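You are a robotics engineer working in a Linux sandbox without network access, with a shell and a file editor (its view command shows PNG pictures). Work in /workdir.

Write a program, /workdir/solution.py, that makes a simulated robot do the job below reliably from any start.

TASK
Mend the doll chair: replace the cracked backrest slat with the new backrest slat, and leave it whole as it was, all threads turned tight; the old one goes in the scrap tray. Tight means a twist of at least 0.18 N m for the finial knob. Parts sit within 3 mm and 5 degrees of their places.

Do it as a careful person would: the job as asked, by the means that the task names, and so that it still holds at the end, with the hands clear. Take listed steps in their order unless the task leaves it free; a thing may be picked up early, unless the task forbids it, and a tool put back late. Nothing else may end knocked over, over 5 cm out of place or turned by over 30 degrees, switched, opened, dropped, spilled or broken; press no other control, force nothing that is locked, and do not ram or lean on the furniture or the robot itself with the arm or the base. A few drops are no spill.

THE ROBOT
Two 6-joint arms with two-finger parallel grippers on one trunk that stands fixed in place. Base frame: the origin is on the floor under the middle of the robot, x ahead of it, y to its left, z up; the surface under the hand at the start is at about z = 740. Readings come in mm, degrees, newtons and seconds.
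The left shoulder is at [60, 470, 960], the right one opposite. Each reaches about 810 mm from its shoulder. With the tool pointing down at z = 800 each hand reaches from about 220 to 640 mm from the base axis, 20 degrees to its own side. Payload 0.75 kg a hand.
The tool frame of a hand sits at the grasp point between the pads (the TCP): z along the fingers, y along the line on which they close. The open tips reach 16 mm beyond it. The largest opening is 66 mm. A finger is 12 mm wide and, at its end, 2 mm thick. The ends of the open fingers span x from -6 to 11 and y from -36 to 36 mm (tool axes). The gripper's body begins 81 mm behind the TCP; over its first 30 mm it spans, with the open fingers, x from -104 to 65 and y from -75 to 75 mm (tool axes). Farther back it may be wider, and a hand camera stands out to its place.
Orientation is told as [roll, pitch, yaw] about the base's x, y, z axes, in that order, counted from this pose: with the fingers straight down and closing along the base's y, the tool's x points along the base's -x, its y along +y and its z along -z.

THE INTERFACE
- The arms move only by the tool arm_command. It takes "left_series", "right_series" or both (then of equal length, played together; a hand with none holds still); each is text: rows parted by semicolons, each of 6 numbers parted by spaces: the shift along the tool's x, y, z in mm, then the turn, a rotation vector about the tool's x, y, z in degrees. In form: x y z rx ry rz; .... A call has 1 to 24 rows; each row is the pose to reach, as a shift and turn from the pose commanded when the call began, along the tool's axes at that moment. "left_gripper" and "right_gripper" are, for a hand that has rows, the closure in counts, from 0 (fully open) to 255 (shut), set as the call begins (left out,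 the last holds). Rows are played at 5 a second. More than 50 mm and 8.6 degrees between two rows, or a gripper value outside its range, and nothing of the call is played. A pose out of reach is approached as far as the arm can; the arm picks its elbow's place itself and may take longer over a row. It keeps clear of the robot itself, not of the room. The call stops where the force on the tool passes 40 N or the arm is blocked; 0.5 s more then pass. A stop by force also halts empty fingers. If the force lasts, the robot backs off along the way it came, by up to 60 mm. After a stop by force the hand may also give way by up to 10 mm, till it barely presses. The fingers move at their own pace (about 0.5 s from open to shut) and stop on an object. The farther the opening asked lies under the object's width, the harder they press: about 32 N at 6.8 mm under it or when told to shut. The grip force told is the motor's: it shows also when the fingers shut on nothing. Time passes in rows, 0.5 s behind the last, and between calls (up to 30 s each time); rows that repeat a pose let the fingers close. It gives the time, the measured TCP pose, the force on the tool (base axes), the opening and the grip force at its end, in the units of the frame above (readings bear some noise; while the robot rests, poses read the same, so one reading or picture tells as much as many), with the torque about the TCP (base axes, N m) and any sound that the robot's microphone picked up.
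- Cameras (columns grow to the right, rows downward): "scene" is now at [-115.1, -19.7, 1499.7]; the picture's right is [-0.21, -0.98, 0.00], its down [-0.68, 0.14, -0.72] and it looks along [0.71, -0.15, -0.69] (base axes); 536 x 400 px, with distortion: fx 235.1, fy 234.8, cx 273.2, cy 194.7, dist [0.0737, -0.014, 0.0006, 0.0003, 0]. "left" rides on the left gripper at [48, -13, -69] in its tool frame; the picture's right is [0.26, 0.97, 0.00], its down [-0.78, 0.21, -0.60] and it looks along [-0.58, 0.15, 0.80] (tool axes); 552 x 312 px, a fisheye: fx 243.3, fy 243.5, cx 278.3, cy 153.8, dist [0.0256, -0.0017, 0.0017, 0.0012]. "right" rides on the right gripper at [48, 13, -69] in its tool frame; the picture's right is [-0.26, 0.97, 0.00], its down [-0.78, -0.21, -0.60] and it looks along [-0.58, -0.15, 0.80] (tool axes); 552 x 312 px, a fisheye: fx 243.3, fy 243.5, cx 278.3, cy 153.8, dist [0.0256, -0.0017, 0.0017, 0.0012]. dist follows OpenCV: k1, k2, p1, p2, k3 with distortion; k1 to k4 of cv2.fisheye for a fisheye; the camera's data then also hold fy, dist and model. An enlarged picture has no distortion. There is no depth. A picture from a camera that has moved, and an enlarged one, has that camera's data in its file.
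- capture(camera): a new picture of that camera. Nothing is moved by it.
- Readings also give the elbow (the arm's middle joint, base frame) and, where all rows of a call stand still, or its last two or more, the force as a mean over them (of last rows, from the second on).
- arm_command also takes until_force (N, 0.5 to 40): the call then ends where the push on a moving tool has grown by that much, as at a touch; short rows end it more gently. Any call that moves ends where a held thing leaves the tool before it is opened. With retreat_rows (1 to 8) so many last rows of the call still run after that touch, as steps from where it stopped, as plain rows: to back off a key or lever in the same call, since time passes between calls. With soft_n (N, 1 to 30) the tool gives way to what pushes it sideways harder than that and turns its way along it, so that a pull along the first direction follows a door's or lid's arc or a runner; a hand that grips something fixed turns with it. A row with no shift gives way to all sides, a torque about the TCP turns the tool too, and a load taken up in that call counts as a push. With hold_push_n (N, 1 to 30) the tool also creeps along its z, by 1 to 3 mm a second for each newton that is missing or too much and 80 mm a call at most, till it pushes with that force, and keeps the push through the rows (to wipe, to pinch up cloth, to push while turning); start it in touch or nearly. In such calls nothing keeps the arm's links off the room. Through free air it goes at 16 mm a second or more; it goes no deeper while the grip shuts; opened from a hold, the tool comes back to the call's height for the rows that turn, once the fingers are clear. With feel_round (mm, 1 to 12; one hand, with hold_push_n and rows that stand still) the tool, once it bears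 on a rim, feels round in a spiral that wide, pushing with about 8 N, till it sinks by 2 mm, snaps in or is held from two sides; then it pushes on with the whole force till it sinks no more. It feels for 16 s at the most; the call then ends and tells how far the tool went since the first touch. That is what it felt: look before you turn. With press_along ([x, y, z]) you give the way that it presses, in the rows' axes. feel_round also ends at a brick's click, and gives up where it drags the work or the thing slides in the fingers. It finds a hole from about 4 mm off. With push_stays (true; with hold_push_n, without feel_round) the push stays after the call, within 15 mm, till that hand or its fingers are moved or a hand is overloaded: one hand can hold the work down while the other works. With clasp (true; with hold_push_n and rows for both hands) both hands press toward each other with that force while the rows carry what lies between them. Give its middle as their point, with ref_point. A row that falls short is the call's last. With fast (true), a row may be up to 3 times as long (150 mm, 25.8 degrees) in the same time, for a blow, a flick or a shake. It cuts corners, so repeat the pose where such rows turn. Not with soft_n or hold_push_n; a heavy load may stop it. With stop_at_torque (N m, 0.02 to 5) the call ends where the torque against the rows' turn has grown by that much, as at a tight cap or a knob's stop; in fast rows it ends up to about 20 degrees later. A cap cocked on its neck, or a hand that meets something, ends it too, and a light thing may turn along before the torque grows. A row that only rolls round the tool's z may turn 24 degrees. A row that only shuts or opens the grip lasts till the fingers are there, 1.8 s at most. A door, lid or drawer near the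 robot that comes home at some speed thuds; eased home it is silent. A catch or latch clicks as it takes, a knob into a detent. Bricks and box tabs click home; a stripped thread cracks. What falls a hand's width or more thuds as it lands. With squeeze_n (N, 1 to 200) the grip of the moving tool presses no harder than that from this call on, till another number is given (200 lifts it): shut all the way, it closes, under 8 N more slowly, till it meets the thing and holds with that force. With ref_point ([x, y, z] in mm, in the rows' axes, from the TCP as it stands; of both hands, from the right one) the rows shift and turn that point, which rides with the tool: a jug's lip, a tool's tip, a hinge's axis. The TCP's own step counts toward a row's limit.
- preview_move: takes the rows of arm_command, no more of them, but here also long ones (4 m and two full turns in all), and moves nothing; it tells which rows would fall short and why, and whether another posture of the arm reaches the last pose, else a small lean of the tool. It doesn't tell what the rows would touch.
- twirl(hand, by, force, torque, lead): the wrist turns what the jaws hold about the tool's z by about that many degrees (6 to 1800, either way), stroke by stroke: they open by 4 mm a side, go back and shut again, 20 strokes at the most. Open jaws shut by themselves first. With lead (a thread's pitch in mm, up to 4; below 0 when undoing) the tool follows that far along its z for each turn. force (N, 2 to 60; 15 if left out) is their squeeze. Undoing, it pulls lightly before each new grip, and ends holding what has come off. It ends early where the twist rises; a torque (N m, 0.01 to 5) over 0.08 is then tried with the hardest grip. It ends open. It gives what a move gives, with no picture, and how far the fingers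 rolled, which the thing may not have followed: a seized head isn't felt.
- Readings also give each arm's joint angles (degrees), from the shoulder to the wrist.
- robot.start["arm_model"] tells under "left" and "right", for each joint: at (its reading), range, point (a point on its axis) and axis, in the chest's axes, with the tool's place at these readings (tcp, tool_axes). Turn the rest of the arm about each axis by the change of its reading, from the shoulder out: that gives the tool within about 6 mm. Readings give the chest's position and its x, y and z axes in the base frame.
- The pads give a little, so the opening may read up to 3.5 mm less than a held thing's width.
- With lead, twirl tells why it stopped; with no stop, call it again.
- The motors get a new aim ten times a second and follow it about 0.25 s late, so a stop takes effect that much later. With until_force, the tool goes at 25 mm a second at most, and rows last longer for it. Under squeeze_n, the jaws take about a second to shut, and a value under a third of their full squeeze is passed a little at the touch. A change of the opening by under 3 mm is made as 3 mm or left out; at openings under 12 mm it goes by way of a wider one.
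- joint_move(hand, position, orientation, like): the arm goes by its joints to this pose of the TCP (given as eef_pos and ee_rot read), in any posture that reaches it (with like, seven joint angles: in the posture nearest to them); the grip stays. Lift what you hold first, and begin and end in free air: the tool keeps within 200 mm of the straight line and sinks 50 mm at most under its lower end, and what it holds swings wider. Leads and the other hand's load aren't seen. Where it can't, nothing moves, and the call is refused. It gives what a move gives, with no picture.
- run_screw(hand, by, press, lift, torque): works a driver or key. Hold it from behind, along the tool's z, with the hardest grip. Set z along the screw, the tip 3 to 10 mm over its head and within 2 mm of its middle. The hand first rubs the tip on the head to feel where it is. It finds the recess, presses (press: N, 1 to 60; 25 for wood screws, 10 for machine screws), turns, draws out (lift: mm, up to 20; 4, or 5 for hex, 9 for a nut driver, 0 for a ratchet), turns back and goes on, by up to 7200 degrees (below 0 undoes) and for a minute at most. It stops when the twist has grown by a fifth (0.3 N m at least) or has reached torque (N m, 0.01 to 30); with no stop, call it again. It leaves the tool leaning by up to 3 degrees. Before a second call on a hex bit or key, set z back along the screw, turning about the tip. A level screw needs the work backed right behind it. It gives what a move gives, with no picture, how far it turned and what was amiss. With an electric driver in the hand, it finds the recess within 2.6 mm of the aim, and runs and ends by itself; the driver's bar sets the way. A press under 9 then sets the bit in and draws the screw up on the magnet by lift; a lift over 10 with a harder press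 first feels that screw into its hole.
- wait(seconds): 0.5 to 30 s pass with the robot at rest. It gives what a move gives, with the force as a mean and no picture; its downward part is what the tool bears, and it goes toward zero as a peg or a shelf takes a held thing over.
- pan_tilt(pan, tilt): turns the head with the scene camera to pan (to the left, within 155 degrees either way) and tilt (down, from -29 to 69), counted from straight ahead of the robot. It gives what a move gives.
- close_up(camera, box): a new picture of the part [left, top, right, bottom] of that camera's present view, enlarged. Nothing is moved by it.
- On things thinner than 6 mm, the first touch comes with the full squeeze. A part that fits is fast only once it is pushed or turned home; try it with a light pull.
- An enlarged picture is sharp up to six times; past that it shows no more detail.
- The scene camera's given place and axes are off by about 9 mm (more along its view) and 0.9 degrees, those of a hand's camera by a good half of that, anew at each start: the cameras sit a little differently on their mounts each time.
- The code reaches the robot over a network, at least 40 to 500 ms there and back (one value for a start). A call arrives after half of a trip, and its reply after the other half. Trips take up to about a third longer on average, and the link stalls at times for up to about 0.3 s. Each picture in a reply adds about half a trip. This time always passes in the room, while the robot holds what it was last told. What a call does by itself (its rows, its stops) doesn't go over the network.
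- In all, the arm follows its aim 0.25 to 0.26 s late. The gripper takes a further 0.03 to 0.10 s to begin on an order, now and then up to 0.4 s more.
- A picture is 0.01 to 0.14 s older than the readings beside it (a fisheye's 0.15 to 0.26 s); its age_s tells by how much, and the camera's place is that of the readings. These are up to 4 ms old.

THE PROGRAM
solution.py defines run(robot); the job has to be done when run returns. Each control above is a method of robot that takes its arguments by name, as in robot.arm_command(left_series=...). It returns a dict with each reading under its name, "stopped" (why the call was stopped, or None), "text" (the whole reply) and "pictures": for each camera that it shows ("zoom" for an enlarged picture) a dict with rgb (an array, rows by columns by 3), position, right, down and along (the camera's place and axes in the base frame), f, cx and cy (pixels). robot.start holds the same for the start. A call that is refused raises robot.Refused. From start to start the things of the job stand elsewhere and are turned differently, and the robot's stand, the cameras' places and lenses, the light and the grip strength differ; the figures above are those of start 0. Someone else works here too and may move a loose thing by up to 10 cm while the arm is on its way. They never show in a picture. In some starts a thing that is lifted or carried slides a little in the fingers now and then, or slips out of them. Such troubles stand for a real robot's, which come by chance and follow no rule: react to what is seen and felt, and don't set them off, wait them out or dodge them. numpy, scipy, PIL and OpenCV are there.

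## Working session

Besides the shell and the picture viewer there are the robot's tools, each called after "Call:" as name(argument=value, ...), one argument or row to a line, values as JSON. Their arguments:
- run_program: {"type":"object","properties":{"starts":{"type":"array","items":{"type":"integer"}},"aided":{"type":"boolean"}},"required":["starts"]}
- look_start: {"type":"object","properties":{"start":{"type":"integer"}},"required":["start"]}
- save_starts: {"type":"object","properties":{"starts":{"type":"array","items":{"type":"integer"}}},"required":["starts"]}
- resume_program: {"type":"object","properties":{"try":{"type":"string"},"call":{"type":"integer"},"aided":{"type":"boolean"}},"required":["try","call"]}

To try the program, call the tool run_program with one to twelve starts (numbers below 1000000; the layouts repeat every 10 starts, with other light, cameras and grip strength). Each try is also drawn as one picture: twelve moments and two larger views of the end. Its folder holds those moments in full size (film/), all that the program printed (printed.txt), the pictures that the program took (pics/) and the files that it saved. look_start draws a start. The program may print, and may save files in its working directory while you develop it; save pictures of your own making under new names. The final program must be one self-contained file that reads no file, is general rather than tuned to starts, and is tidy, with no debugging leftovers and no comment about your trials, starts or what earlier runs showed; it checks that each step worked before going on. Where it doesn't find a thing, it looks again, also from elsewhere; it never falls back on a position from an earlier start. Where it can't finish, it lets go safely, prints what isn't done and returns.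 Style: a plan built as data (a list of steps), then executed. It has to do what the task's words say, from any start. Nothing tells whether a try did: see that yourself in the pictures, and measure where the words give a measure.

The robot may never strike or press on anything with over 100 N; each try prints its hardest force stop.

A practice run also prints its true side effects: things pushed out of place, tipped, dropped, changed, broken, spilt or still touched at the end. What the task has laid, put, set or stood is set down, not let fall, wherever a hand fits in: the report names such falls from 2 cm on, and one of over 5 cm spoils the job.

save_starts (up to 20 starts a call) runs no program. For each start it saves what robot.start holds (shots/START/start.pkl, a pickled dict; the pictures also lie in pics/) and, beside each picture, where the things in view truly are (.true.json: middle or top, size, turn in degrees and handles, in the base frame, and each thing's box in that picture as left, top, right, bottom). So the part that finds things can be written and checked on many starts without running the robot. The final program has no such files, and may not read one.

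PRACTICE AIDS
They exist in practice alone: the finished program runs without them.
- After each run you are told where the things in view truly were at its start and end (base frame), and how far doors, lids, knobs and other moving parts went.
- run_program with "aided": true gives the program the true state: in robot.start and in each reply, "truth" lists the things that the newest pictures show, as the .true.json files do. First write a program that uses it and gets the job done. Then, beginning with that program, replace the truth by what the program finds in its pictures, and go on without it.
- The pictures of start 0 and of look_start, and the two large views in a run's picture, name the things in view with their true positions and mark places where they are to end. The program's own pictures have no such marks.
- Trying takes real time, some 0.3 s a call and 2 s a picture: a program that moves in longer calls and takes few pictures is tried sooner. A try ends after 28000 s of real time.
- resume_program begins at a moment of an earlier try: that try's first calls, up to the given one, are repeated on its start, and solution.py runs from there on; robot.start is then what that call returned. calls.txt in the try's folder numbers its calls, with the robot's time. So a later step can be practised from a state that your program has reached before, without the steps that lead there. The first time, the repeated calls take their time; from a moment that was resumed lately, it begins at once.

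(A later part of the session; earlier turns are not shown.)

View /workdir/pics/s.png

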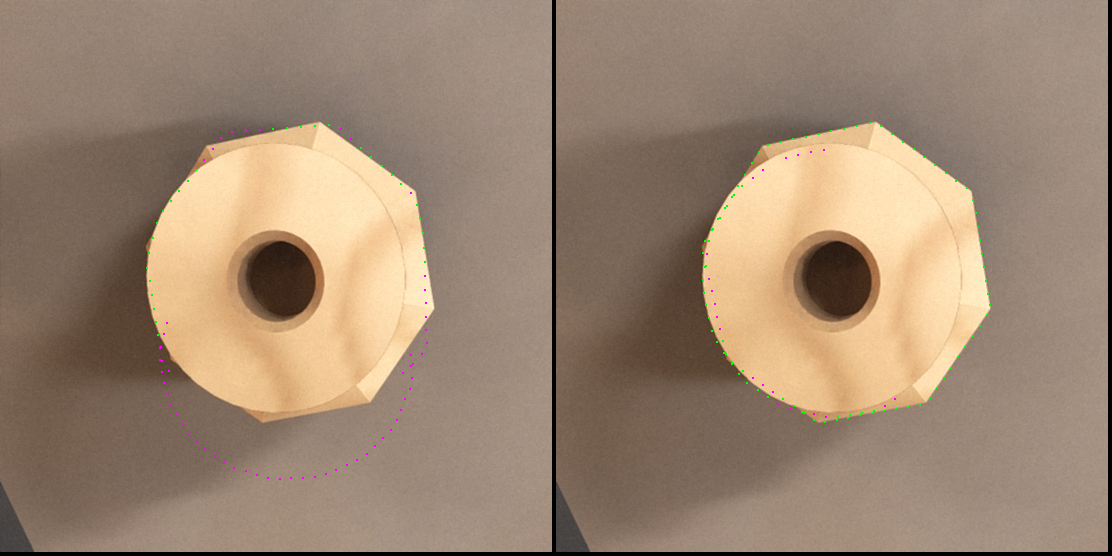

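```bash
cd /workdir; ls; wc -l src/*; cat src/10_geom.py src/20_models.py
```

```text
build.sh
dev
mk.sh
pics
runs
sheet.py
shots
solution.py
src
src_bak_ctx4
src_bak_ctx5
src_bak_ctx6
start0
   97 src/10_geom.py
  138 src/20_models.py
  289 src/30_vision.py
  211 src/40_arm.py
  289 src/50_bench.py
  720 src/60_job.py
   56 src/70_plan.py
 1800 total
"""Mends the doll chair: the cracked backrest slat is exchanged for the new one and goes into the scrap tray.

Things are found and measured by fitting their shapes to the edges in the pictures. The right hand carries and
turns the parts. The left hand lends its camera, and holds the chair down while a knob is turned.
"""
from itertools import product

import cv2
import numpy as np
from scipy.optimize import least_squares
from scipy.spatial import ConvexHull
from scipy.spatial.transform import Rotation

TABLE = 740.0
DOWN = np.diag([-1.0, 1.0, -1.0])  # tool axes with the fingers straight down, at yaw 0
EYE = np.eye(4)


# ---------------------------------------------------------------- poses (mm, degrees)

def pose(R=None, p=(0, 0, 0)):
    T = np.eye(4)
    if R is not None:
        T[:3, :3] = R
    T[:3, 3] = p
    return T


def rot(v):
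    return cv2.Rodrigues(np.radians(np.asarray(v, float)))[0]


def rotvec(R):
    return Rotation.from_matrix(R).as_rotvec(degrees=True)


def rz(angle):
    return rot((0, 0, angle))


def shift(x=0.0, y=0.0, z=0.0):
    return pose(p=(x, y, z))


def se3(v):
    return pose(rot(v[3:6]), v[:3])


def six(T):
    return np.r_[T[:3, 3], rotvec(T[:3, :3])]


def inv(T):
    return pose(T[:3, :3].T, -T[:3, :3].T @ T[:3, 3])


def xf(T, points):
    return np.asarray(points, float) @ T[:3, :3].T + T[:3, 3]


def unit(v):
    return v / (np.linalg.norm(v, axis=-1, keepdims=True) + 1e-12)


def wrap(angle):
    return (angle + 180.0) % 360.0 - 180.0


def yaw_of(T):
    return float(np.degrees(np.arctan2(T[1, 0], T[0, 0])))


def is_level(tool):
    """Tells if the fingers point sideways rather than down."""
    return tool[2, 2] > -0.6


def flat(x, y, yaw, z=TABLE):
    return pose(rz(yaw), (x, y, z))


def upright(T):
    """T without the slight lean that measuring gives it."""
    return flat(T[0, 3], T[1, 3], yaw_of(T), T[2, 3])


def between(A, B, u):
    turn = rotvec(B[:3, :3] @ A[:3, :3].T)
    return pose(rot(turn * u) @ A[:3, :3], A[:3, 3] + u * (B[:3, 3] - A[:3, 3]))


def gap(A, B):
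    """Distance and angle between two poses."""
    d = six(inv(A) @ B)
    return np.linalg.norm(d[:3]), np.linalg.norm(d[3:])


# ---------------------------------------------------------------- shapes of the things

BOARD, WALL, BLUE, OAK, PALE, DARK, RED, STEEL = range(8)  # kinds of surface


class Solid:
    """A convex piece: its face planes, and its edges with the normals of the faces that meet there."""

    def __init__(self, points, kind, bevel=0.0, track=True):
        self.points = np.asarray(points, float)
        self.kind, self.bevel, self.track = kind, bevel, track
        hull = ConvexHull(self.points)
        eq = hull.equations
        self.planes = eq[np.unique(np.round(eq, 4) + 0.0, axis=0, return_index=True)[1]]
        edges = []
        for i, triangle in enumerate(hull.simplices):
            for k, j in enumerate(hull.neighbors[i]):
                if j > i and eq[i, :3] @ eq[j, :3] < 0.9999:
                    a, b = np.delete(triangle, k)
                    edges.append([self.points[a], self.points[b], eq[i, :3], eq[j, :3]])
        self.edges = np.array(edges)


def box(xs, ys, zs, kind, bevel=0.0, track=True):
    return Solid([(x, y, z) for x in xs for y in ys for z in zs], kind, bevel, track)


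def prism(xz, ys, kind):
    return Solid([(x, y, z) for x, z in xz for y in ys], kind)


def lathe(profile, sides, kind):
    angles = (np.arange(sides) + 0.5) * 2 * np.pi / sides
    return Solid([(r * np.cos(a), r * np.sin(a), z) for r, z in profile for a in angles], kind)


class Shape:
    """A thing made of convex pieces, standing on z = 0. It looks the same after a turn by `period`.
    It is held with the tool at `grip`, and the fingers then read about `width`."""

    def __init__(self, solids, period=360, grip=(0, 0, 0), width=0.0):
        self.solids, self.period, self.width = solids, period, width
        self.grip = pose(rz(180) @ DOWN, grip)
        self.blocks = np.array([(solid.points.min(0), solid.points.max(0)) for solid in solids])
        low, high = self.blocks[:, 0].min(0), self.blocks[:, 1].max(0)
        self.corners = np.array(list(product(*zip(low, high))))
        self.middle, self.size = (low + high) / 2, high - low
        self.skin = np.vstack([np.linspace(a, b, 2 + int(np.linalg.norm(b - a) / 14))
                               for solid in solids for a, b in solid.edges[:, :2]])
        self.whole, self.frame, self.stances = self, EYE, [self]

    def may_fall_over(self, yaw, period, grip, width):
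        """Adds the stance of the thing on its side: a shape of its own, in which the standing one is at `frame`."""
        frame = shift(z=self.size[1] / 2) @ pose(rz(yaw) @ rot((90, 0, 0))) @ shift(z=-self.middle[2])
        solids = [Solid(xf(frame, solid.points), solid.kind, solid.bevel) for solid in self.solids]
        lying = Shape(solids, period, grip, width)
        lying.whole, lying.frame, lying.stances = self, frame, self.stances
        self.stances.append(lying)
        return self


def clearance(points, obstacles):
    """From the nearest of the points to the boxes round the pieces of the obstacles, each a shape and a pose."""
    least = np.inf
    for shape, T in obstacles:
        local = xf(inv(T), points)[:, None]
        beyond = np.maximum(np.maximum(shape.blocks[:, 0] - local, local - shape.blocks[:, 1]), 0)
        least = min(least, np.sqrt((beyond ** 2).sum(2).min()))
    return least


def chair_shape():
    """The origin lies under the middle of the backrest, x runs along it, and the seat points to -y."""
    solids = [box((-92, 92), (-142, -14.5), (92, 106), OAK, 2.7),
              box((-61, 61), (-14.5, 14), (92, 106), OAK, track=False),
              box((-64, 64), (-129, -119), (38, 52), BLUE, track=False),
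              box((-61, 61), (-5, 5), (38, 52), BLUE, track=False)]
    for s in (-1, 1):
        solids += [box((s * 61, s * 89), (-14, 14), (0, 221), BLUE, 0.3),
                   box((s * 64, s * 86), (-135, -113), (0, 92), BLUE, 0.3),
                   box((s * 70, s * 80), (-113, -14), (38, 52), BLUE, track=False),
                   box((s * 72, s * 78), (-3, 3), (221, 249), STEEL, track=False)]
    return Shape(solids, 360, (-4, 0, 241), 27.0)


def rail_shape():
    ridge = [(48 * np.cos(a), 20 + 11.5 * np.sin(a)) for a in np.linspace(0, np.pi, 11)]
    solids = [box((-94, 94), (-14, 14), (0, 20), BLUE, 0.3), prism(ridge, (-7, 7), BLUE)]
    return Shape(solids, 180, (-4, 0, 22), 27.0).may_fall_over(0, 360, (-4, 0, 21), 30.5)


def slat_shape():
    flare = ((34, 16), (56, 23), (66, 23), (68, 21))
    ends = [prism([(s * x, 23 + t * z) for x, z in flare for t in (-1, 1)], (-6, 6), PALE) for s in (-1, 1)]
    solids = [box((-34, 34), (-6, 6), (7, 39), PALE)] + ends
    return Shape(solids, 180, (-4, 0, 44), 10.6).may_fall_over(0, 180, (-4, 0, 14), 31.0)


def knob_shape():
    head = lathe([(10, 11), (14, 14), (14, 26.3), (9.5, 31.6), (1, 34)], 8, OAK)
    solids = [head, lathe([(11, 0), (11, 3), (10.5, 7), (9.6, 11)], 16, OAK)]
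    return Shape(solids, 45, (0, 0, 27), 25.0).may_fall_over(90, 360, (-1, 0, 21), 25.0)


def tray_shape():
    def ring(inset, z):
        x, y = 100 - inset, 55 - inset
        half = [(x - 7, -y), (x, 7 - y), (x, y - 7), (x - 7, y)]
        return [(s * a, s * b, z) for s in (1, -1) for a, b in half]

    rings = np.array([ring(0, 30), ring(3, 30), ring(2, 2), ring(5, 2)])
    walls = [Solid(np.vstack([rings[:, k - 1], rings[:, k]]), RED) for k in range(8)]
    return Shape([Solid(ring(4, 0) + ring(4, 4), RED, track=False)] + walls, 180)


def finger(side, opening, length, track):
    """The end of a finger, in the tool's frame, back to `length` mm from its tip."""
    u = length / 20.0
    sections = [((-0.93, 9.1), (-0.09, 1.49), 16.93),
                ((-0.93 - 7.42 * u, 9.1 + 3.32 * u), (-0.09 + 2.0 * u, 1.49 + 10.27 * u), 16.93 - length)]
    return Solid([(x, side * (opening / 2 + y), z) for xs, ys, z in sections for x in xs for y in ys], DARK, 0.0, track)


def hand_shape(opening):
    blocks = [((-28, 28), (-76, 76), (-113, -80)), ((-106, -25), (-26, 26), (-145, -80)),
              ((-28, 28), (-32, 32), (-235, -110)), ((25, 68), (-28, 28), (-110, -80))]
    blocks += [((-20, 20), (s * opening / 2, s * (opening / 2 + 34)), (-80, -30)) for s in (-1, 1)]
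    fingers = [finger(side, opening, 60.0, False) for side in (-1, 1)]
    return Shape([box(*block, DARK, track=False) for block in blocks] + fingers)


CHAIR, RAIL, SLAT, KNOB, TRAY = chair_shape(), rail_shape(), slat_shape(), knob_shape(), tray_shape()
HAND = hand_shape(44)
LOWER_SLOT, UPPER_SLOT, POST_TOP, RAIL_TOP, STUD_TIP = 128.0, 174.0, 221.0, 241.0, 249.0  # heights on the chair
STUD_X, THREAD, PITCH = 75.0, 6.0, 1.0
TRAY_FLOOR = 4.0
```

```bash
cd /workdir; cat src/30_vision.py
```

```text
# ---------------------------------------------------------------- cameras

def given_pose(pic):
    axes = np.array([pic["right"], pic["down"], pic["along"]]).T
    return pose(Rotation.from_matrix(axes).as_matrix(), pic["position"])


def project(pic, X):
    """Pixels of points given in the camera's frame."""
    X = np.asarray(X, float).reshape(-1, 3)
    x, y = (X[:, :2] / np.maximum(X[:, 2:], 1e-3)).T
    k = pic.get("dist")
    if pic.get("model") == "fisheye":
        r = np.hypot(X[:, 0], X[:, 1]) + 1e-9
        t = np.arctan2(r, X[:, 2])
        bent = t * np.polyval([k[3], k[2], k[1], k[0], 1], t * t)
        x, y = X[:, 0] * bent / r, X[:, 1] * bent / r
    elif pic.get("model") == "radial":
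        r2 = np.minimum(x * x + y * y, 3.0)
        g = np.polyval([k[4], k[1], k[0], 1], r2)
        x, y = (x * g + 2 * k[2] * x * y + k[3] * (r2 + 2 * x * x),
                y * g + 2 * k[3] * x * y + k[2] * (r2 + 2 * y * y))
    return np.c_[pic["f"] * x + pic["cx"], pic.get("fy", pic["f"]) * y + pic["cy"]]


def rays(pic, uv):
    """Directions, in the camera's frame, of pixels of a picture without fisheye."""
    uv = np.asarray(uv, float).reshape(-1, 2)
    d = np.c_[(uv - [pic["cx"], pic["cy"]]) / pic["f"], np.ones(len(uv))]
    for _ in range(12):
        d[:, :2] += 0.8 * (uv - project(pic, d)) / pic["f"]
    return unit(d)


def features(pic):
    """Blueness, brightness and redness of each pixel, as logarithms, so that steps do not depend on the light."""
    if "features" not in pic:
        pic["colour"] = pic["rgb"].astype(np.float32)
        log = np.log(cv2.GaussianBlur(pic["colour"], (0, 0), 0.8) + 12)
        pic["features"] = np.dstack([log[..., 2] - log[..., 0], log.mean(2), log[..., 0] - log[..., 1]])
    return pic["features"]


def sample(image, uv):
    uv = uv.astype(np.float32)
    return cv2.remap(image, uv[..., 0], uv[..., 1], cv2.INTER_LINEAR, borderMode=cv2.BORDER_REPLICATE)


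# ---------------------------------------------------------------- fitting shapes to pictures
# A scene is a dict: name -> (solids, pose). A view is (picture, camera pose, scene, names to follow).

FINEST = 0.3  # the shapes are true to about so many mm


def cast(scene, origin, dirs):
    """Distance to, kind of and name of the first thing that each ray meets."""
    best = np.full(len(dirs), np.inf)
    kind = np.where(dirs[:, 2] < -0.35, BOARD, WALL)
    who = np.full(len(dirs), "", object)
    for name, (solids, T) in scene.items():
        o, d = xf(inv(T), origin), dirs @ T[:3, :3]
        for solid in solids:
            slope = d @ solid.planes[:, :3].T
            slope[slope == 0] = 1e-12
            t = -(solid.planes[:, :3] @ o + solid.planes[:, 3]) / slope
            near = np.where(slope < 0, t, -np.inf).max(1)
            far = np.where(slope > 0, t, np.inf).min(1)
            hit = (near < far) & (near > 0) & (near < best)
            best[hit], kind[hit], who[hit] = near[hit], solid.kind, name
    return best, kind, who


def in_view(pic, C, scene, points):
    """Which of the points lie within the picture and behind nothing of the scene."""
    seen = xf(inv(C), points)
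    uv = project(pic, seen)
    shown = (seen[:, 2] > 20) & (uv > 0).all(1) & (uv < pic["rgb"].shape[1::-1]).all(1)
    return shown & (cast(scene, C[:3, 3], unit(points - C[:3, 3]))[0] > np.linalg.norm(seen, axis=1) + 3)


def contrast(inside, outside):
    """Weights on the features whose sum rises from the outside of an edge to its inside."""
    w = np.zeros((len(inside), 3))
    wood = (inside == OAK) | (inside == PALE)
    w[inside == BLUE] = (1.0, 0.0, -0.5)
    w[inside == OAK] = (-0.9, 0.35, 0.0)
    w[inside == PALE] = (-0.3, 0.7, 0.0)
    w[wood & (outside == BLUE)] = (-1.0, 0.3, 0.0)
    w[wood & (outside == RED)] = (0.0, 0.3, -1.0)
    w[(inside == PALE) & ((outside == OAK) | (outside == WALL))] = (1.0, 0.0, -1.0)
    w[(inside == OAK) & ((outside == PALE) | (outside == WALL))] = (-1.0, 0.0, 1.0)
    w[inside == RED] = (0.0, 0.0, 1.0)
    w[inside == DARK] = (0.0, -0.7, 0.0)
    return w


class Outline:
    """The points of a thing's outline that a camera should see, and the edges found for them."""

    def __init__(self, pic, C, scene, name, spacing=5.0):
        solids, T = scene[name]
        self.pic, self.name = pic, name
        eye = xf(inv(T), C[:3, 3])
        far = np.linalg.norm(eye - np.mean([solid.points.mean(0) for solid in solids], axis=0))
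        self.grain = max(1.0, FINEST * pic["f"] / far)  # pixels that count as one
        rows = np.vstack([self.along(solid, eye, spacing * self.grain / pic["f"]) for solid in solids if solid.track])
        P, along, out, kind = rows[:, :3], rows[:, 3:6], rows[:, 6:9], rows[:, 9].astype(int)
        reach = np.linalg.norm(P - eye, axis=1)
        pixel = reach[:, None] / pic["f"]
        _, inside, who = cast(scene, C[:3, 3], unit(xf(T, P - (0.3 + pixel) * out) - C[:3, 3]))
        depth, outside, _ = cast(scene, C[:3, 3], unit(xf(T, P + (1.2 + pixel) * out) - C[:3, 3]))
        seen = inv(C) @ T
        uv = project(pic, xf(seen, P))
        ok = (who == name) & (inside == kind) & (outside != kind) & (depth > reach - 4)
        ok &= (xf(seen, P)[:, 2] > 20) & (uv > 4).all(1) & (uv < np.array(pic["rgb"].shape[1::-1]) - 5).all(1)
        self.P, self.uv, self.weights = P[ok], uv[ok], contrast(kind[ok], outside[ok])
        self.woody = np.isin(kind[ok], (OAK, PALE)) & np.isin(outside[ok], (OAK, PALE, WALL))  # either may be brighter
        self.t = unit(project(pic, xf(seen, self.P + 0.5 * along[ok])) - self.uv)
        self.n = self.t[:, ::-1] * [1, -1]
        self.n *= np.sign(((project(pic, xf(seen, self.P + 0.5 * out[ok])) - self.uv) * self.n).sum(1))[:, None]

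    @staticmethod
    def along(solid, eye, spacing):
        """Rows of point, direction, outward normal and kind along the silhouette of one solid."""
        a, b, n1, n2 = solid.edges.transpose(1, 0, 2)
        sil = (((eye - a) * n1).sum(1) > 0) != (((eye - a) * n2).sum(1) > 0)
        a, b, n1, n2 = a[sil], b[sil], n1[sil], n2[sil]
        length, t, view = np.linalg.norm(b - a, axis=1), unit(b - a), (a + b) / 2 - eye
        across = np.cross(t, view)
        out = unit(across) * np.sign((across * (n1 + n2)).sum(1))[:, None]
        trim = np.minimum(1.5 * solid.bevel, 0.25 * length)
        span = length - 2 * trim
        count = (span * np.linalg.norm(across, axis=1) / (view * view).sum(1) / spacing + 0.5).astype(int)
        e = np.repeat(np.arange(len(a)), count)
        u = (np.arange(len(e)) - np.repeat(np.cumsum(count) - count, count) + 0.5) / count[e]
        first = a + solid.bevel * (out - (n1 + n2) / (1 + (n1 * n2).sum(1))[:, None])
        return np.c_[first[e] + (trim[e] + u * span[e])[:, None] * t[e], t[e], out[e], np.full(len(e), solid.kind)]

    def seek(self, reach):
        """Finds each point's edge within `reach` pixels along its normal, to a fraction of a pixel."""
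        R = int(np.ceil(reach * self.grain))
        s = np.arange(-R - 5, R + 5.1)
        grid = self.uv[:, None] + s[None, :, None] * self.n[:, None]
        feat = sum(sample(features(self.pic), grid + k * self.t[:, None]) for k in (-1.5, 0, 1.5)) / 3
        colour = sum(sample(self.pic["colour"], grid + k * self.t[:, None]) for k in (-1.5, -0.5, 0.5, 1.5)) / 4
        level = (feat * self.weights[:, None]).sum(2)
        step = level[:, 4:-6] - level[:, 6:-4]
        shade = 0.6 * np.abs(feat[:, 4:-6, 1] - feat[:, 6:-4, 1])
        step = np.where(self.woody[:, None], np.maximum(step, 0) + shade, step)
        wide = np.pad(step, ((0, 0), (1, 1)), constant_values=np.inf)
        step = step * ((step >= wide[:, :-2]) & (step >= wide[:, 2:]))
        k = np.argmax(np.minimum(step, 0.3) * (1 - 0.6 * np.abs(s[5:-5]) / R), 1)
        i = np.arange(len(k))
        window = colour[i[:, None], k[:, None] + np.arange(1, 10)]
        change = window[:, 1:3].mean(1) - window[:, 6:8].mean(1)
        slope = np.maximum(((window[:, :-1] - window[:, 1:]) * change[:, None]).sum(2), 0) + 1e-6
        x, at = np.arange(8) - 3.5, np.zeros(len(k))
        for _ in range(3):
            mass = slope ** 2 * np.exp(-0.5 * ((x - at[:, None]) / 1.5) ** 2)
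            at = (mass * x).sum(1) / mass.sum(1)
        self.found = self.uv + (s[k + 5] + at)[:, None] * self.n
        self.trust = np.clip((step[i, k] - 0.03) / 0.12, 0, 1) * (np.abs(at) < 2.5)

    def miss(self, C, scene):
        seen = project(self.pic, xf(inv(C) @ scene[self.name][1], self.P))
        return ((seen - self.found) * self.n).sum(1) / self.grain


class Fit:
    """Finds the parameters x, about 0 within sigma, for which views(x) agree with the pictures' edges."""

    def __init__(self, views, sigma, reaches=(8, 5, 3, 3), x=None, spacing=5.0):
        sigma = np.asarray(sigma, float)
        self.x = np.zeros(len(sigma)) if x is None else np.array(x, float)
        self.information = np.diag(sigma ** -2)
        self.tally = {}
        for reach in reaches:
            lines = [(i, Outline(pic, C, scene, name, spacing))
                     for i, (pic, C, scene, names) in enumerate(views(self.x)) for name in names]
            lines = [(i, line) for i, line in lines if len(line.P)]
            if not lines:
                return
            for _, line in lines:
                line.seek(reach)

            def misses(x):
                now = views(x)
                return np.concatenate([line.miss(*now[i][1:3]) for i, line in lines])

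            trust = np.concatenate([line.trust for _, line in lines])
            r = misses(self.x)
            J = np.array([(misses(self.x + d) - r) / 0.01 for d in 0.01 * np.eye(len(sigma))]).T
            step = np.zeros(len(sigma))
            for scale in np.maximum(reach / np.array([1.5, 2, 3, 4, 5]), 0.6):
                w = trust / (1 + ((r + J @ step) / scale) ** 2) ** 2 / scale ** 2
                self.information = J.T @ (w[:, None] * J) + np.diag(sigma ** -2)
                step = -np.linalg.solve(self.information, J.T @ (w * r) + self.x / sigma ** 2)
            self.x = self.x + step
        now = views(self.x)
        for i, line in lines:
            good = (np.abs(line.miss(*now[i][1:3])) < 1.2) & (line.trust > 0.2)
            self.tally[i, line.name] = np.array([good.sum(), len(good)])

    def agreement(self, name=None):
        """The share of outline points that lie on an edge; 0 where too few of them are in view."""
        good, total = sum((t for (_, n), t in self.tally.items() if name in (None, n)), np.zeros(2))
        return good / total if total >= 12 else 0.0


def slide(pic, C, scene, names, span, rolls=(0,), cells=10):
    """Slides and rolls an outline over the picture, up to span pixels. Returns score, points before and after."""
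    lines = [Outline(pic, C, scene, name, 7.0) for name in names]
    uv, n, weights = (np.vstack([getattr(line, a) for line in lines]) for a in ("uv", "n", "weights"))
    best = (-1.0, uv, uv)
    if len(uv) < 8:
        return best
    cell = span / cells
    blur = max(1, round(cell))
    if ("blurred", blur) not in pic:
        pic["blurred", blur] = cv2.GaussianBlur(features(pic), (0, 0), blur * 0.5)
    feat = pic["blurred", blur]
    share = np.exp(4 * (n @ n.T - 1)).sum(1) ** -0.5  # short ends count nearly as much as long sides
    shifts = np.array(list(product(np.arange(-cells, cells + 1) * cell, repeat=2)))[:, None]
    for roll in rolls:
        R = rz(roll)[:2, :2]
        u, m = (uv - uv.mean(0)) @ R.T + uv.mean(0), n @ R.T * max(1.5, cell)
        rise = sample(feat, u - m + shifts) - sample(feat, u + m + shifts)
        score = np.clip(np.einsum("spk,pk->sp", rise, weights), -0.1, 0.3) @ share / share.sum()
        if score.max() > best[0]:
            best = (score.max(), uv, u + shifts[np.argmax(score)])
    return best


def guesses(pic, C, others, shape, near, radius, turns):
    """Poses within a radius of `near`, and turned from it by one of `turns`, at which the picture may show the
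    shape. Only places of its colour are tried. The likeliest come first."""
    first = shape.solids[0]
    low, high = shape.blocks[0]
    mark = np.r_[(low + high)[:2] / 2, high[2]]
    centre, tile = xf(near, mark), np.clip(0.6 * shape.size.max(), 40, 100)
    count = int(radius / tile + 0.99)
    tiles = centre + np.array([(a, b, 0) for a, b in product(range(-count, count + 1), repeat=2)]) * tile
    inner = np.array([(a, b, 0) for a, b in product(np.linspace(-0.5, 0.5, 9), repeat=2)]) * tile
    spots = (tiles[:, None] + inner).reshape(-1, 3)
    shown = in_view(pic, C, others, spots)
    if not shown.any():
        return []
    level = sample(features(pic), project(pic, xf(inv(C), spots)).reshape(len(tiles), -1, 2)).reshape(-1, 3)
    level = level @ contrast(np.array([first.kind]), np.array([BOARD]))[0]
    likely = (shown & (level > np.percentile(level[shown], 25) + 0.22)).reshape(len(tiles), -1).any(1)
    likely &= np.linalg.norm(tiles - centre, axis=1) < radius + tile / 2
    found = []
    for place in tiles[likely]:
        span = 0.55 * tile * pic["f"] / xf(inv(C), place)[2]
        tries = []
        for turn in turns:
            R = rz(turn) @ near[:3, :3]
            score, before, after = slide(pic, C, {"it": (shape.solids, pose(R, place - R @ mark))}, ["it"], span)
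            if score > 0:
                pixel = project(pic, xf(inv(C), place)) + (after - before).mean(0)
                ray = C[:3, :3] @ rays(pic, pixel)[0]
                tries.append((score, pose(R, C[:3, 3] + ray * (place[2] - C[2, 3]) / ray[2] - R @ mark)))
        found += sorted(tries, key=lambda t: -t[0])[:2]
    return [T for _, T in sorted(found, key=lambda t: -t[0])[:8]]


def orbit(C, v, about):
    """The camera at C, shifted by v[:3] and turned by v[3:6] about a point."""
    return shift(*about) @ se3(v) @ shift(*-np.asarray(about)) @ C


def place_camera(pic, C, scene, names, about, doubt):
    """The camera pose at which the named things look as they do; C may be off by `doubt` degrees."""
    starts = [C]
    if doubt > 1:
        span, rolls = np.radians(doubt) * pic["f"], np.linspace(-0.7, 0.7, 5) * doubt
        _, before, after = slide(pic, C, scene, names, span, rolls, 12)
        if len(before) >= 8:
            starts = [C @ pose(Rotation.align_vectors(rays(pic, before), rays(pic, after))[0].as_matrix())]
    best = None
    for reaches in ((12, 8, 5, 3, 3), (22, 16, 12, 8, 5, 3, 3), (6, 5, 4, 3, 3)):
        fit = Fit(lambda x: [(pic, orbit(starts[0], x, about), scene, names)], [25] * 3 + [6] * 3, reaches)
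        if best is None or fit.agreement() > best.agreement():
            best = fit
        if best.agreement() > 0.8:
            break
    return orbit(starts[0], best.x, about), best
```

```bash
cd /workdir; cat src/50_bench.py
```

```text
# ---------------------------------------------------------------- what stands on the table, and the eyes on it

# How far a thing may be from where it is believed to be, in its own axes (mm and degrees), by what it rests on.
DOUBT = {"table": (10, 10, 1, 0.4, 0.4, 10), "chair": (2, 2, 5, 1.5, 1.5, 2), "hand": (4, 0.7, 5, 0.2, 6, 1)}
RECOGNISED = 0.6  # share of an outline that must lie on edges in the pictures
CONFIRMED = 0.48  # the same for a thing that is seen where it is expected
SURE = 0.85  # a long thing that has shifted along its own sides stays under this
CHAIR_CENTRE = np.array([0, -40, 150.0])
BACKREST = np.array(list(product((-95, 95), (-14, 14), (106, 280))))
CELL, CELLS = 10.0, 70  # the map of the table reaches this many cells from the right shoulder


class Thing:
    """A shape that rests `on` the table, the chair or the right hand, at the pose `at` in that frame.
    One that is "lost" is left out of the scene; `at` then tells where to seek it first."""

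    def __init__(self, shape, on, at):
        self.shape, self.on, self.at = shape, on, at


class Bench:
    def __init__(self, robot):
        self.robot = robot
        self.left, self.right = Arm(robot, "left"), Arm(robot, "right")
        self.lenses = dict(robot.start["pictures"])
        self.head = given_pose(self.lenses["scene"])
        self.head_fix = self.left_fix = EYE  # from what the head and the left arm read to the right arm's frame
        self.camera_doubt = {"right": (6, 1.5), "left": (3, 0.8), "scene": (10, 0.9)}
        self.things, self.maps = {}, {}
        self.floor = TABLE

    # ------------------------------------------------------------ where things are

    def where(self, name, trial=None):
        thing = self.things[name]
        at = (trial or {}).get(name, thing.at)
        if thing.on in ("table", "lost"):
            return at
        return (self.right.pose if thing.on == "hand" else self.where("chair", trial)) @ at

    def note(self, name, on, T):
        thing = self.things[name]
        thing.on, thing.at = on, EYE
        thing.at = inv(self.where(name)) @ T

    def standing(self, T, height=0.0):
        return flat(T[0, 3], T[1, 3], yaw_of(T), self.floor + height)

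    def resting_on(self, base):
        return [name for name, thing in self.things.items() if thing.on == base]

    def with_riders(self, name):
        return [name] + self.resting_on(name)

    def known(self):
        return [name for name, thing in self.things.items() if thing.on != "lost"]

    def scene(self, trial=None):
        return {name: (self.things[name].shape.solids, self.where(name, trial)) for name in self.known()}

    def hands(self):
        return {arm.hand: (hand_shape(arm.reading("opening")).solids, self.camera(arm.hand) @ inv(arm.mount))
                for arm in (self.left, self.right)}

    def others(self, name):
        return [other for other in self.known() if other not in self.with_riders(name)]

    def obstacles(self, names, trial=None):
        return [(self.things[name].shape, self.where(name, trial)) for name in names]

    # ------------------------------------------------------------ pictures

    def camera(self, name):
        if name == "scene":
            return self.head_fix @ self.head
        if name == "left":
            return self.left_fix @ self.left.pose @ self.left.mount
        return self.right.pose @ self.right.mount

    def turn_head(self, pan, tilt):
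        self.robot.pan_tilt(pan=pan, tilt=tilt)
        self.lenses["scene"] = self.robot.capture(camera="scene")["pictures"]["scene"]
        self.head = given_pose(self.lenses["scene"])

    def shot(self, camera, points, margin=8):
        """An enlarged picture round the points, with the camera's name and pose."""
        lens, C = self.lenses[camera], self.camera(camera)
        height, width = lens["rgb"].shape[:2]
        rim = 0 if camera == "scene" else 65  # the far sides of a fisheye do not enlarge well
        uv = project(lens, xf(inv(C), points))
        low = np.clip(uv.min(0) - margin, (rim, 0), (width - rim - 41, height - 41))
        high = np.clip(uv.max(0) + margin, low + 40, (width - rim - 1, height - 1))
        reply = self.robot.close_up(camera=camera, box=[int(v) for v in (*low, *high)])
        return camera, reply["pictures"]["zoom"], C

    def fit(self, shots, names, first=None, reaches=(14, 9, 6, 4, 3, 3)):
        """Fits the named things to the pictures. Returns their poses, as `at`, and the fit."""
        start = {name: (first or {}).get(name, self.things[name].at) for name in names}
        about = xf(self.where(names[0], start), self.things[names[0]].shape.middle)
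        hands = self.hands()
        sigma = []
        for name in names:
            thing = self.things[name]
            sigma += DOUBT[thing.on][:5] + (10 if thing.shape is KNOB else DOUBT[thing.on][5],)
        sigma += [doubt for camera, _, _ in shots for doubt in np.repeat(self.camera_doubt[camera], 3)]

        def poses(x):
            return {name: start[name] @ orbit(EYE, v, self.things[name].shape.middle)
                    for name, v in zip(names, x.reshape(-1, 6))}

        def views(x):
            scene = {**self.scene(poses(x)), **hands}
            return [(pic, orbit(C, v, about), scene, names)
                    for (_, pic, C), v in zip(shots, x.reshape(-1, 6)[len(names):])]

        fit = Fit(views, sigma, reaches)
        return poses(fit.x), fit

    def look(self, names, cameras, points, alternatives=(), need=CONFIRMED):
        """Measures the named things anew. If they are not recognised about where they are believed to be, the
        last of them is also tried at the alternatives, which are moves in its own frame. Tells how well all of them
        agree with the pictures; 0 if less than is needed."""
        shots = [self.shot(camera, points) for camera in cameras]
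        last, middle = self.things[names[-1]].at, self.things[names[-1]].shape.middle
        tries = []
        for move in [np.zeros(6), *alternatives]:
            at, fit = self.fit(shots, names, {names[-1]: last @ orbit(EYE, move, middle)})
            tries.append((min(fit.agreement(name) for name in names), at))
            if tries[-1][0] > RECOGNISED + 0.15:
                break
        agreement, at = max(tries, key=lambda t: t[0])
        if agreement <= need:
            return 0.0
        for name in names:
            self.things[name].at = at[name]
        return agreement

    def seek(self, shot, name, near, radius, turn):
        """The pose within a radius and a turn of `near` at which a thing agrees best with the picture, and how well."""
        shape, (_, pic, C) = self.things[name].shape, shot
        turn = min(turn, shape.period / 2)
        turns = np.linspace(-turn, turn, 2 * int(np.ceil(turn / 10)) + 1)
        scene = self.scene()
        others = {other: scene[other] for other in self.others(name)}
        standing = {other: scene[other] for other in others if self.things[other].on != "hand"}
        twins = [self.where(other) for other in others if self.things[other].shape.whole is shape.whole]
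        best = (0.0, None)
        for guess in guesses(pic, C, others, shape, near, radius, turns):
            pixels = 10 * min(pic["f"] / np.linalg.norm(guess[:3, 3] - C[:3, 3]), 1 / FINEST)
            at, fit = self.fit([shot], [name], {name: guess}, np.r_[np.geomspace(max(pixels, 6), 3, 5), 3])
            T = at[name]
            score = fit.agreement() * min(1.0, in_view(pic, C, standing, xf(T, shape.skin)).mean() / 0.6)
            on_table = not self.maps or self.margin("table", T[None, :3, 3]) > 0
            if score > best[0] and on_table and all(gap(T, twin)[0] > 15 for twin in twins):
                best = (score, T)
            if best[0] > SURE:
                break
        return best

    def search(self, shot, name, near, radius, turn=180, need=RECOGNISED):
        """Seeks a thing on the table, and tells if it was found. If it may be turned any way, it may also lie."""
        thing = self.things[name]
        best = (need, thing.on, thing.shape, thing.at)
        for shape in sorted(thing.shape.stances, key=lambda s: s is not thing.shape)[:2 if turn == 180 else 1]:
            thing.on, thing.shape = "table", shape
            agreement, at = self.seek(shot, name, near, radius, turn)
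            if agreement > best[0]:
                best = (agreement + 0.03, "table", shape, at)
        _, thing.on, thing.shape, thing.at = best
        return best[0] > need

    def follow(self, shot, name, radius=140):
        """Seeks a thing where it was last seen, and else within a radius of that. Tells if it was found."""
        last = self.standing(self.where(name))
        return self.search(shot, name, last, 15, 15, self.sure(name)) or self.search(shot, name, last, radius)

    def sure(self, name):
        return RECOGNISED if self.things[name].shape.whole is KNOB else SURE

    def darkness(self, shot, name):
        """The share of a slat's front that is much darker than its wood, as a crack is."""
        _, pic, C = shot
        face = xf(self.where(name), list(product(np.linspace(-40, 40, 41), [-6], np.linspace(14, 30, 9))))
        light = sample(features(pic), project(pic, xf(inv(C), face))[None])[0, :, 1]
        return float(np.mean(light < np.percentile(light, 75) - 0.6))

    # ------------------------------------------------------------ calibration

    def sight_chair(self, camera, doubt):
        """The camera's pose in the chair's frame, from a new picture; None where the chair is not recognised."""
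        W = self.where("chair")
        arm = self.left if camera == "left" else self.right
        points = xf(W, np.vstack([CHAIR.corners * (1, 1, 0.45), BACKREST]))
        if camera == "right":
            points = np.vstack([points, xf(arm.pose, list(product((-6, 12), (-36, 36), (2, 18))))])
        _, pic, C = self.shot(camera, points, 2 * doubt)
        scene = {name: (self.things[name].shape.solids, inv(W) @ self.where(name))
                 for name in self.with_riders("chair")}
        names = [name for name in ("chair", "rail") if name in scene]
        C, fit = place_camera(pic, inv(W) @ C, scene, names, CHAIR_CENTRE, doubt)
        scene["hand"] = (hand_shape(arm.reading("opening")).solids, C @ inv(arm.mount))
        for name in self.resting_on("hand") if arm is self.right else []:
            scene[name] = (self.things[name].shape.solids, C @ inv(arm.mount) @ self.things[name].at)
        C, fit = place_camera(pic, C, scene, names, CHAIR_CENTRE, 0)
        return (pic, C, fit) if fit.agreement() > RECOGNISED + 0.05 else None

    def calibrate(self, sightings):
        """Finds the right arm's joint offsets, its camera's mount and the chair's place from sightings of the
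        chair, each with the joint readings and the opening. The fingertips in the pictures tie the mount down."""
        arm, W = self.right, self.where("chair")

        def weight(information, mm, degrees):
            spread = np.linalg.inv(information) + np.diag(np.repeat([mm, degrees], 3) ** 2)
            return np.linalg.cholesky(np.linalg.inv(spread)).T

        def chair(x):
            return shift(*x[:3]) @ W @ pose(rz(x[3]))

        def misses(x, tips):
            rows = [x / [100, 100, 1, 30, 6, 6, 6, 0.6, 0.6, 0.6, 0.01, 0.6, 0.8, 4, 4, 4]]
            for (_, C, _, q, _), w in zip(sightings, weights):
                camera = inv(chair(x)) @ arm.chain(q + x[10:])[0] @ arm.given_mount @ se3(x[4:10])
                rows.append(w @ six(shift(*-CHAIR_CENTRE) @ camera @ inv(C) @ shift(*CHAIR_CENTRE)))
            return np.concatenate(rows + [w @ (x[4:10] - mount) for mount, w in tips])

        weights = [weight(fit.information, 0.3, 0.08) for _, _, fit, _, _ in sightings]
        x = least_squares(misses, np.zeros(16), loss="soft_l1", args=([],)).x
        ends = [(pic, {"tips": ([finger(side, opening, mm, mm == 20) for side in (-1, 1) for mm in (20, 40)], EYE)})
                for pic, _, _, _, opening in sightings]
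        fit = Fit(lambda v: [(pic, arm.given_mount @ se3(x[4:10] + v), scene, ["tips"]) for pic, scene in ends],
                  [2, 2, 2, 0.4, 0.4, 0.4], (14, 10, 6, 4, 3), spacing=3)
        if fit.agreement() > RECOGNISED:
            tips = [(x[4:10] + fit.x, weight(fit.information / 4, 0.15, 0.05))]
            x = least_squares(misses, x, loss="soft_l1", args=(tips,)).x
        arm.usual_offsets, arm.mount = x[10:], arm.given_mount @ se3(x[4:10])
        arm.relearn(arm.usual_offsets)
        self.camera_doubt["right"] = (0.3, 0.1)
        self.things["chair"].at, self.floor = chair(x), chair(x)[2, 3]

    def calibrate_here(self):
        """Learns how the right arm's readings err in an unusual posture, from one look at the chair."""
        arm, sighting = self.right, self.sight_chair("right", 5)
        if not sighting:
            raise Trouble("the hand's camera does not recognise the chair")
        arm.relearn(arm.solve(self.where("chair") @ sighting[1] @ inv(arm.mount), arm.q + arm.offsets)[0] - arm.q)

    def align_head(self):
        """Moves the head camera into the right arm's frame."""
        _, pic, C = self.shot("scene", xf(self.where("chair"), np.vstack([CHAIR.corners, BACKREST])), 12)
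        scene, about = {**self.scene(), **self.hands()}, xf(self.where("chair"), CHAIR_CENTRE)
        _, before, after = slide(pic, C, scene, ["chair", "rail"], np.radians(3) * pic["f"], (-2, 0, 2), 12)
        aside = np.r_[(before - after).mean(0), 0] * xf(inv(C), about)[2] / pic["f"]
        fit = Fit(lambda x: [(pic, orbit(C, x, about), scene, ["chair", "rail"])], [30, 30, 10, 1, 1, 3],
                  (16, 12, 8, 5, 3, 3), np.r_[C[:3, :3] @ aside, 0, 0, 0])
        if fit.agreement() < RECOGNISED:
            raise Trouble("the head camera does not recognise the chair")
        self.head_fix, self.camera_doubt["scene"] = orbit(EYE, fit.x, about) @ self.head_fix, (2, 0.2)

    # ------------------------------------------------------------ the map of the table

    def map_table(self, pic):
        """Notes for each cell how far the bare table reaches round it, and how far the room for the hand, which
        also has the space in front of the table."""
        C, steps = self.camera("scene"), np.arange(-CELLS, CELLS + 1) * CELL
        cells = np.array([(x, y, 0) for x in steps for y in steps]) + np.r_[self.right.shoulder[:2], self.floor]
        uv = project(pic, xf(inv(C), cells))
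        shown = (uv > 0).all(1) & (uv < pic["rgb"].shape[1::-1]).all(1)
        hidden = np.isfinite(cast(self.scene(), C[:3, 3], unit(cells - C[:3, 3]))[0])
        feat = sample(features(pic), uv[None])[0]
        places = np.array([self.where(name)[:3, 3] for name in self.resting_on("table")])
        apart = np.linalg.norm(cells[:, None] - places, axis=2).min(1)
        change = feat - np.median(feat[shown & ~hidden & (apart < 150)], axis=0)
        bare = shown & (change > (-0.2, -0.9, -0.1)).all(1) & (change < (0.17, 0.35, 0.15)).all(1)
        grid, kernel = (len(steps), len(steps)), np.ones((3, 3), np.uint8)
        table = bare.reshape(grid).astype(np.uint8) | cv2.dilate(hidden.reshape(grid).astype(np.uint8), kernel)
        _, labels = cv2.connectedComponents(cv2.morphologyEx(table, cv2.MORPH_OPEN, kernel), connectivity=4)
        table = (labels == labels.flat[np.argmin(apart)]).astype(np.uint8)
        table = cv2.morphologyEx(table, cv2.MORPH_CLOSE, kernel)
        room = np.maximum.accumulate(table[::-1], axis=0)[::-1].copy()
        for name, mask in (("table", table), ("room", room)):
            inward, outward = (cv2.distanceTransform(m, cv2.DIST_L2, 5) for m in (mask, 1 - mask))
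            self.maps[name] = CELL * (inward - outward)

    def margin(self, which, points):
        """How far the points lie within the "table" or the "room"."""
        cell = (points[:, :2] - self.right.shoulder[:2]) / CELL + CELLS
        return float(sample(self.maps[which], cell[None, :, ::-1]).min()) - CELL / 2
```

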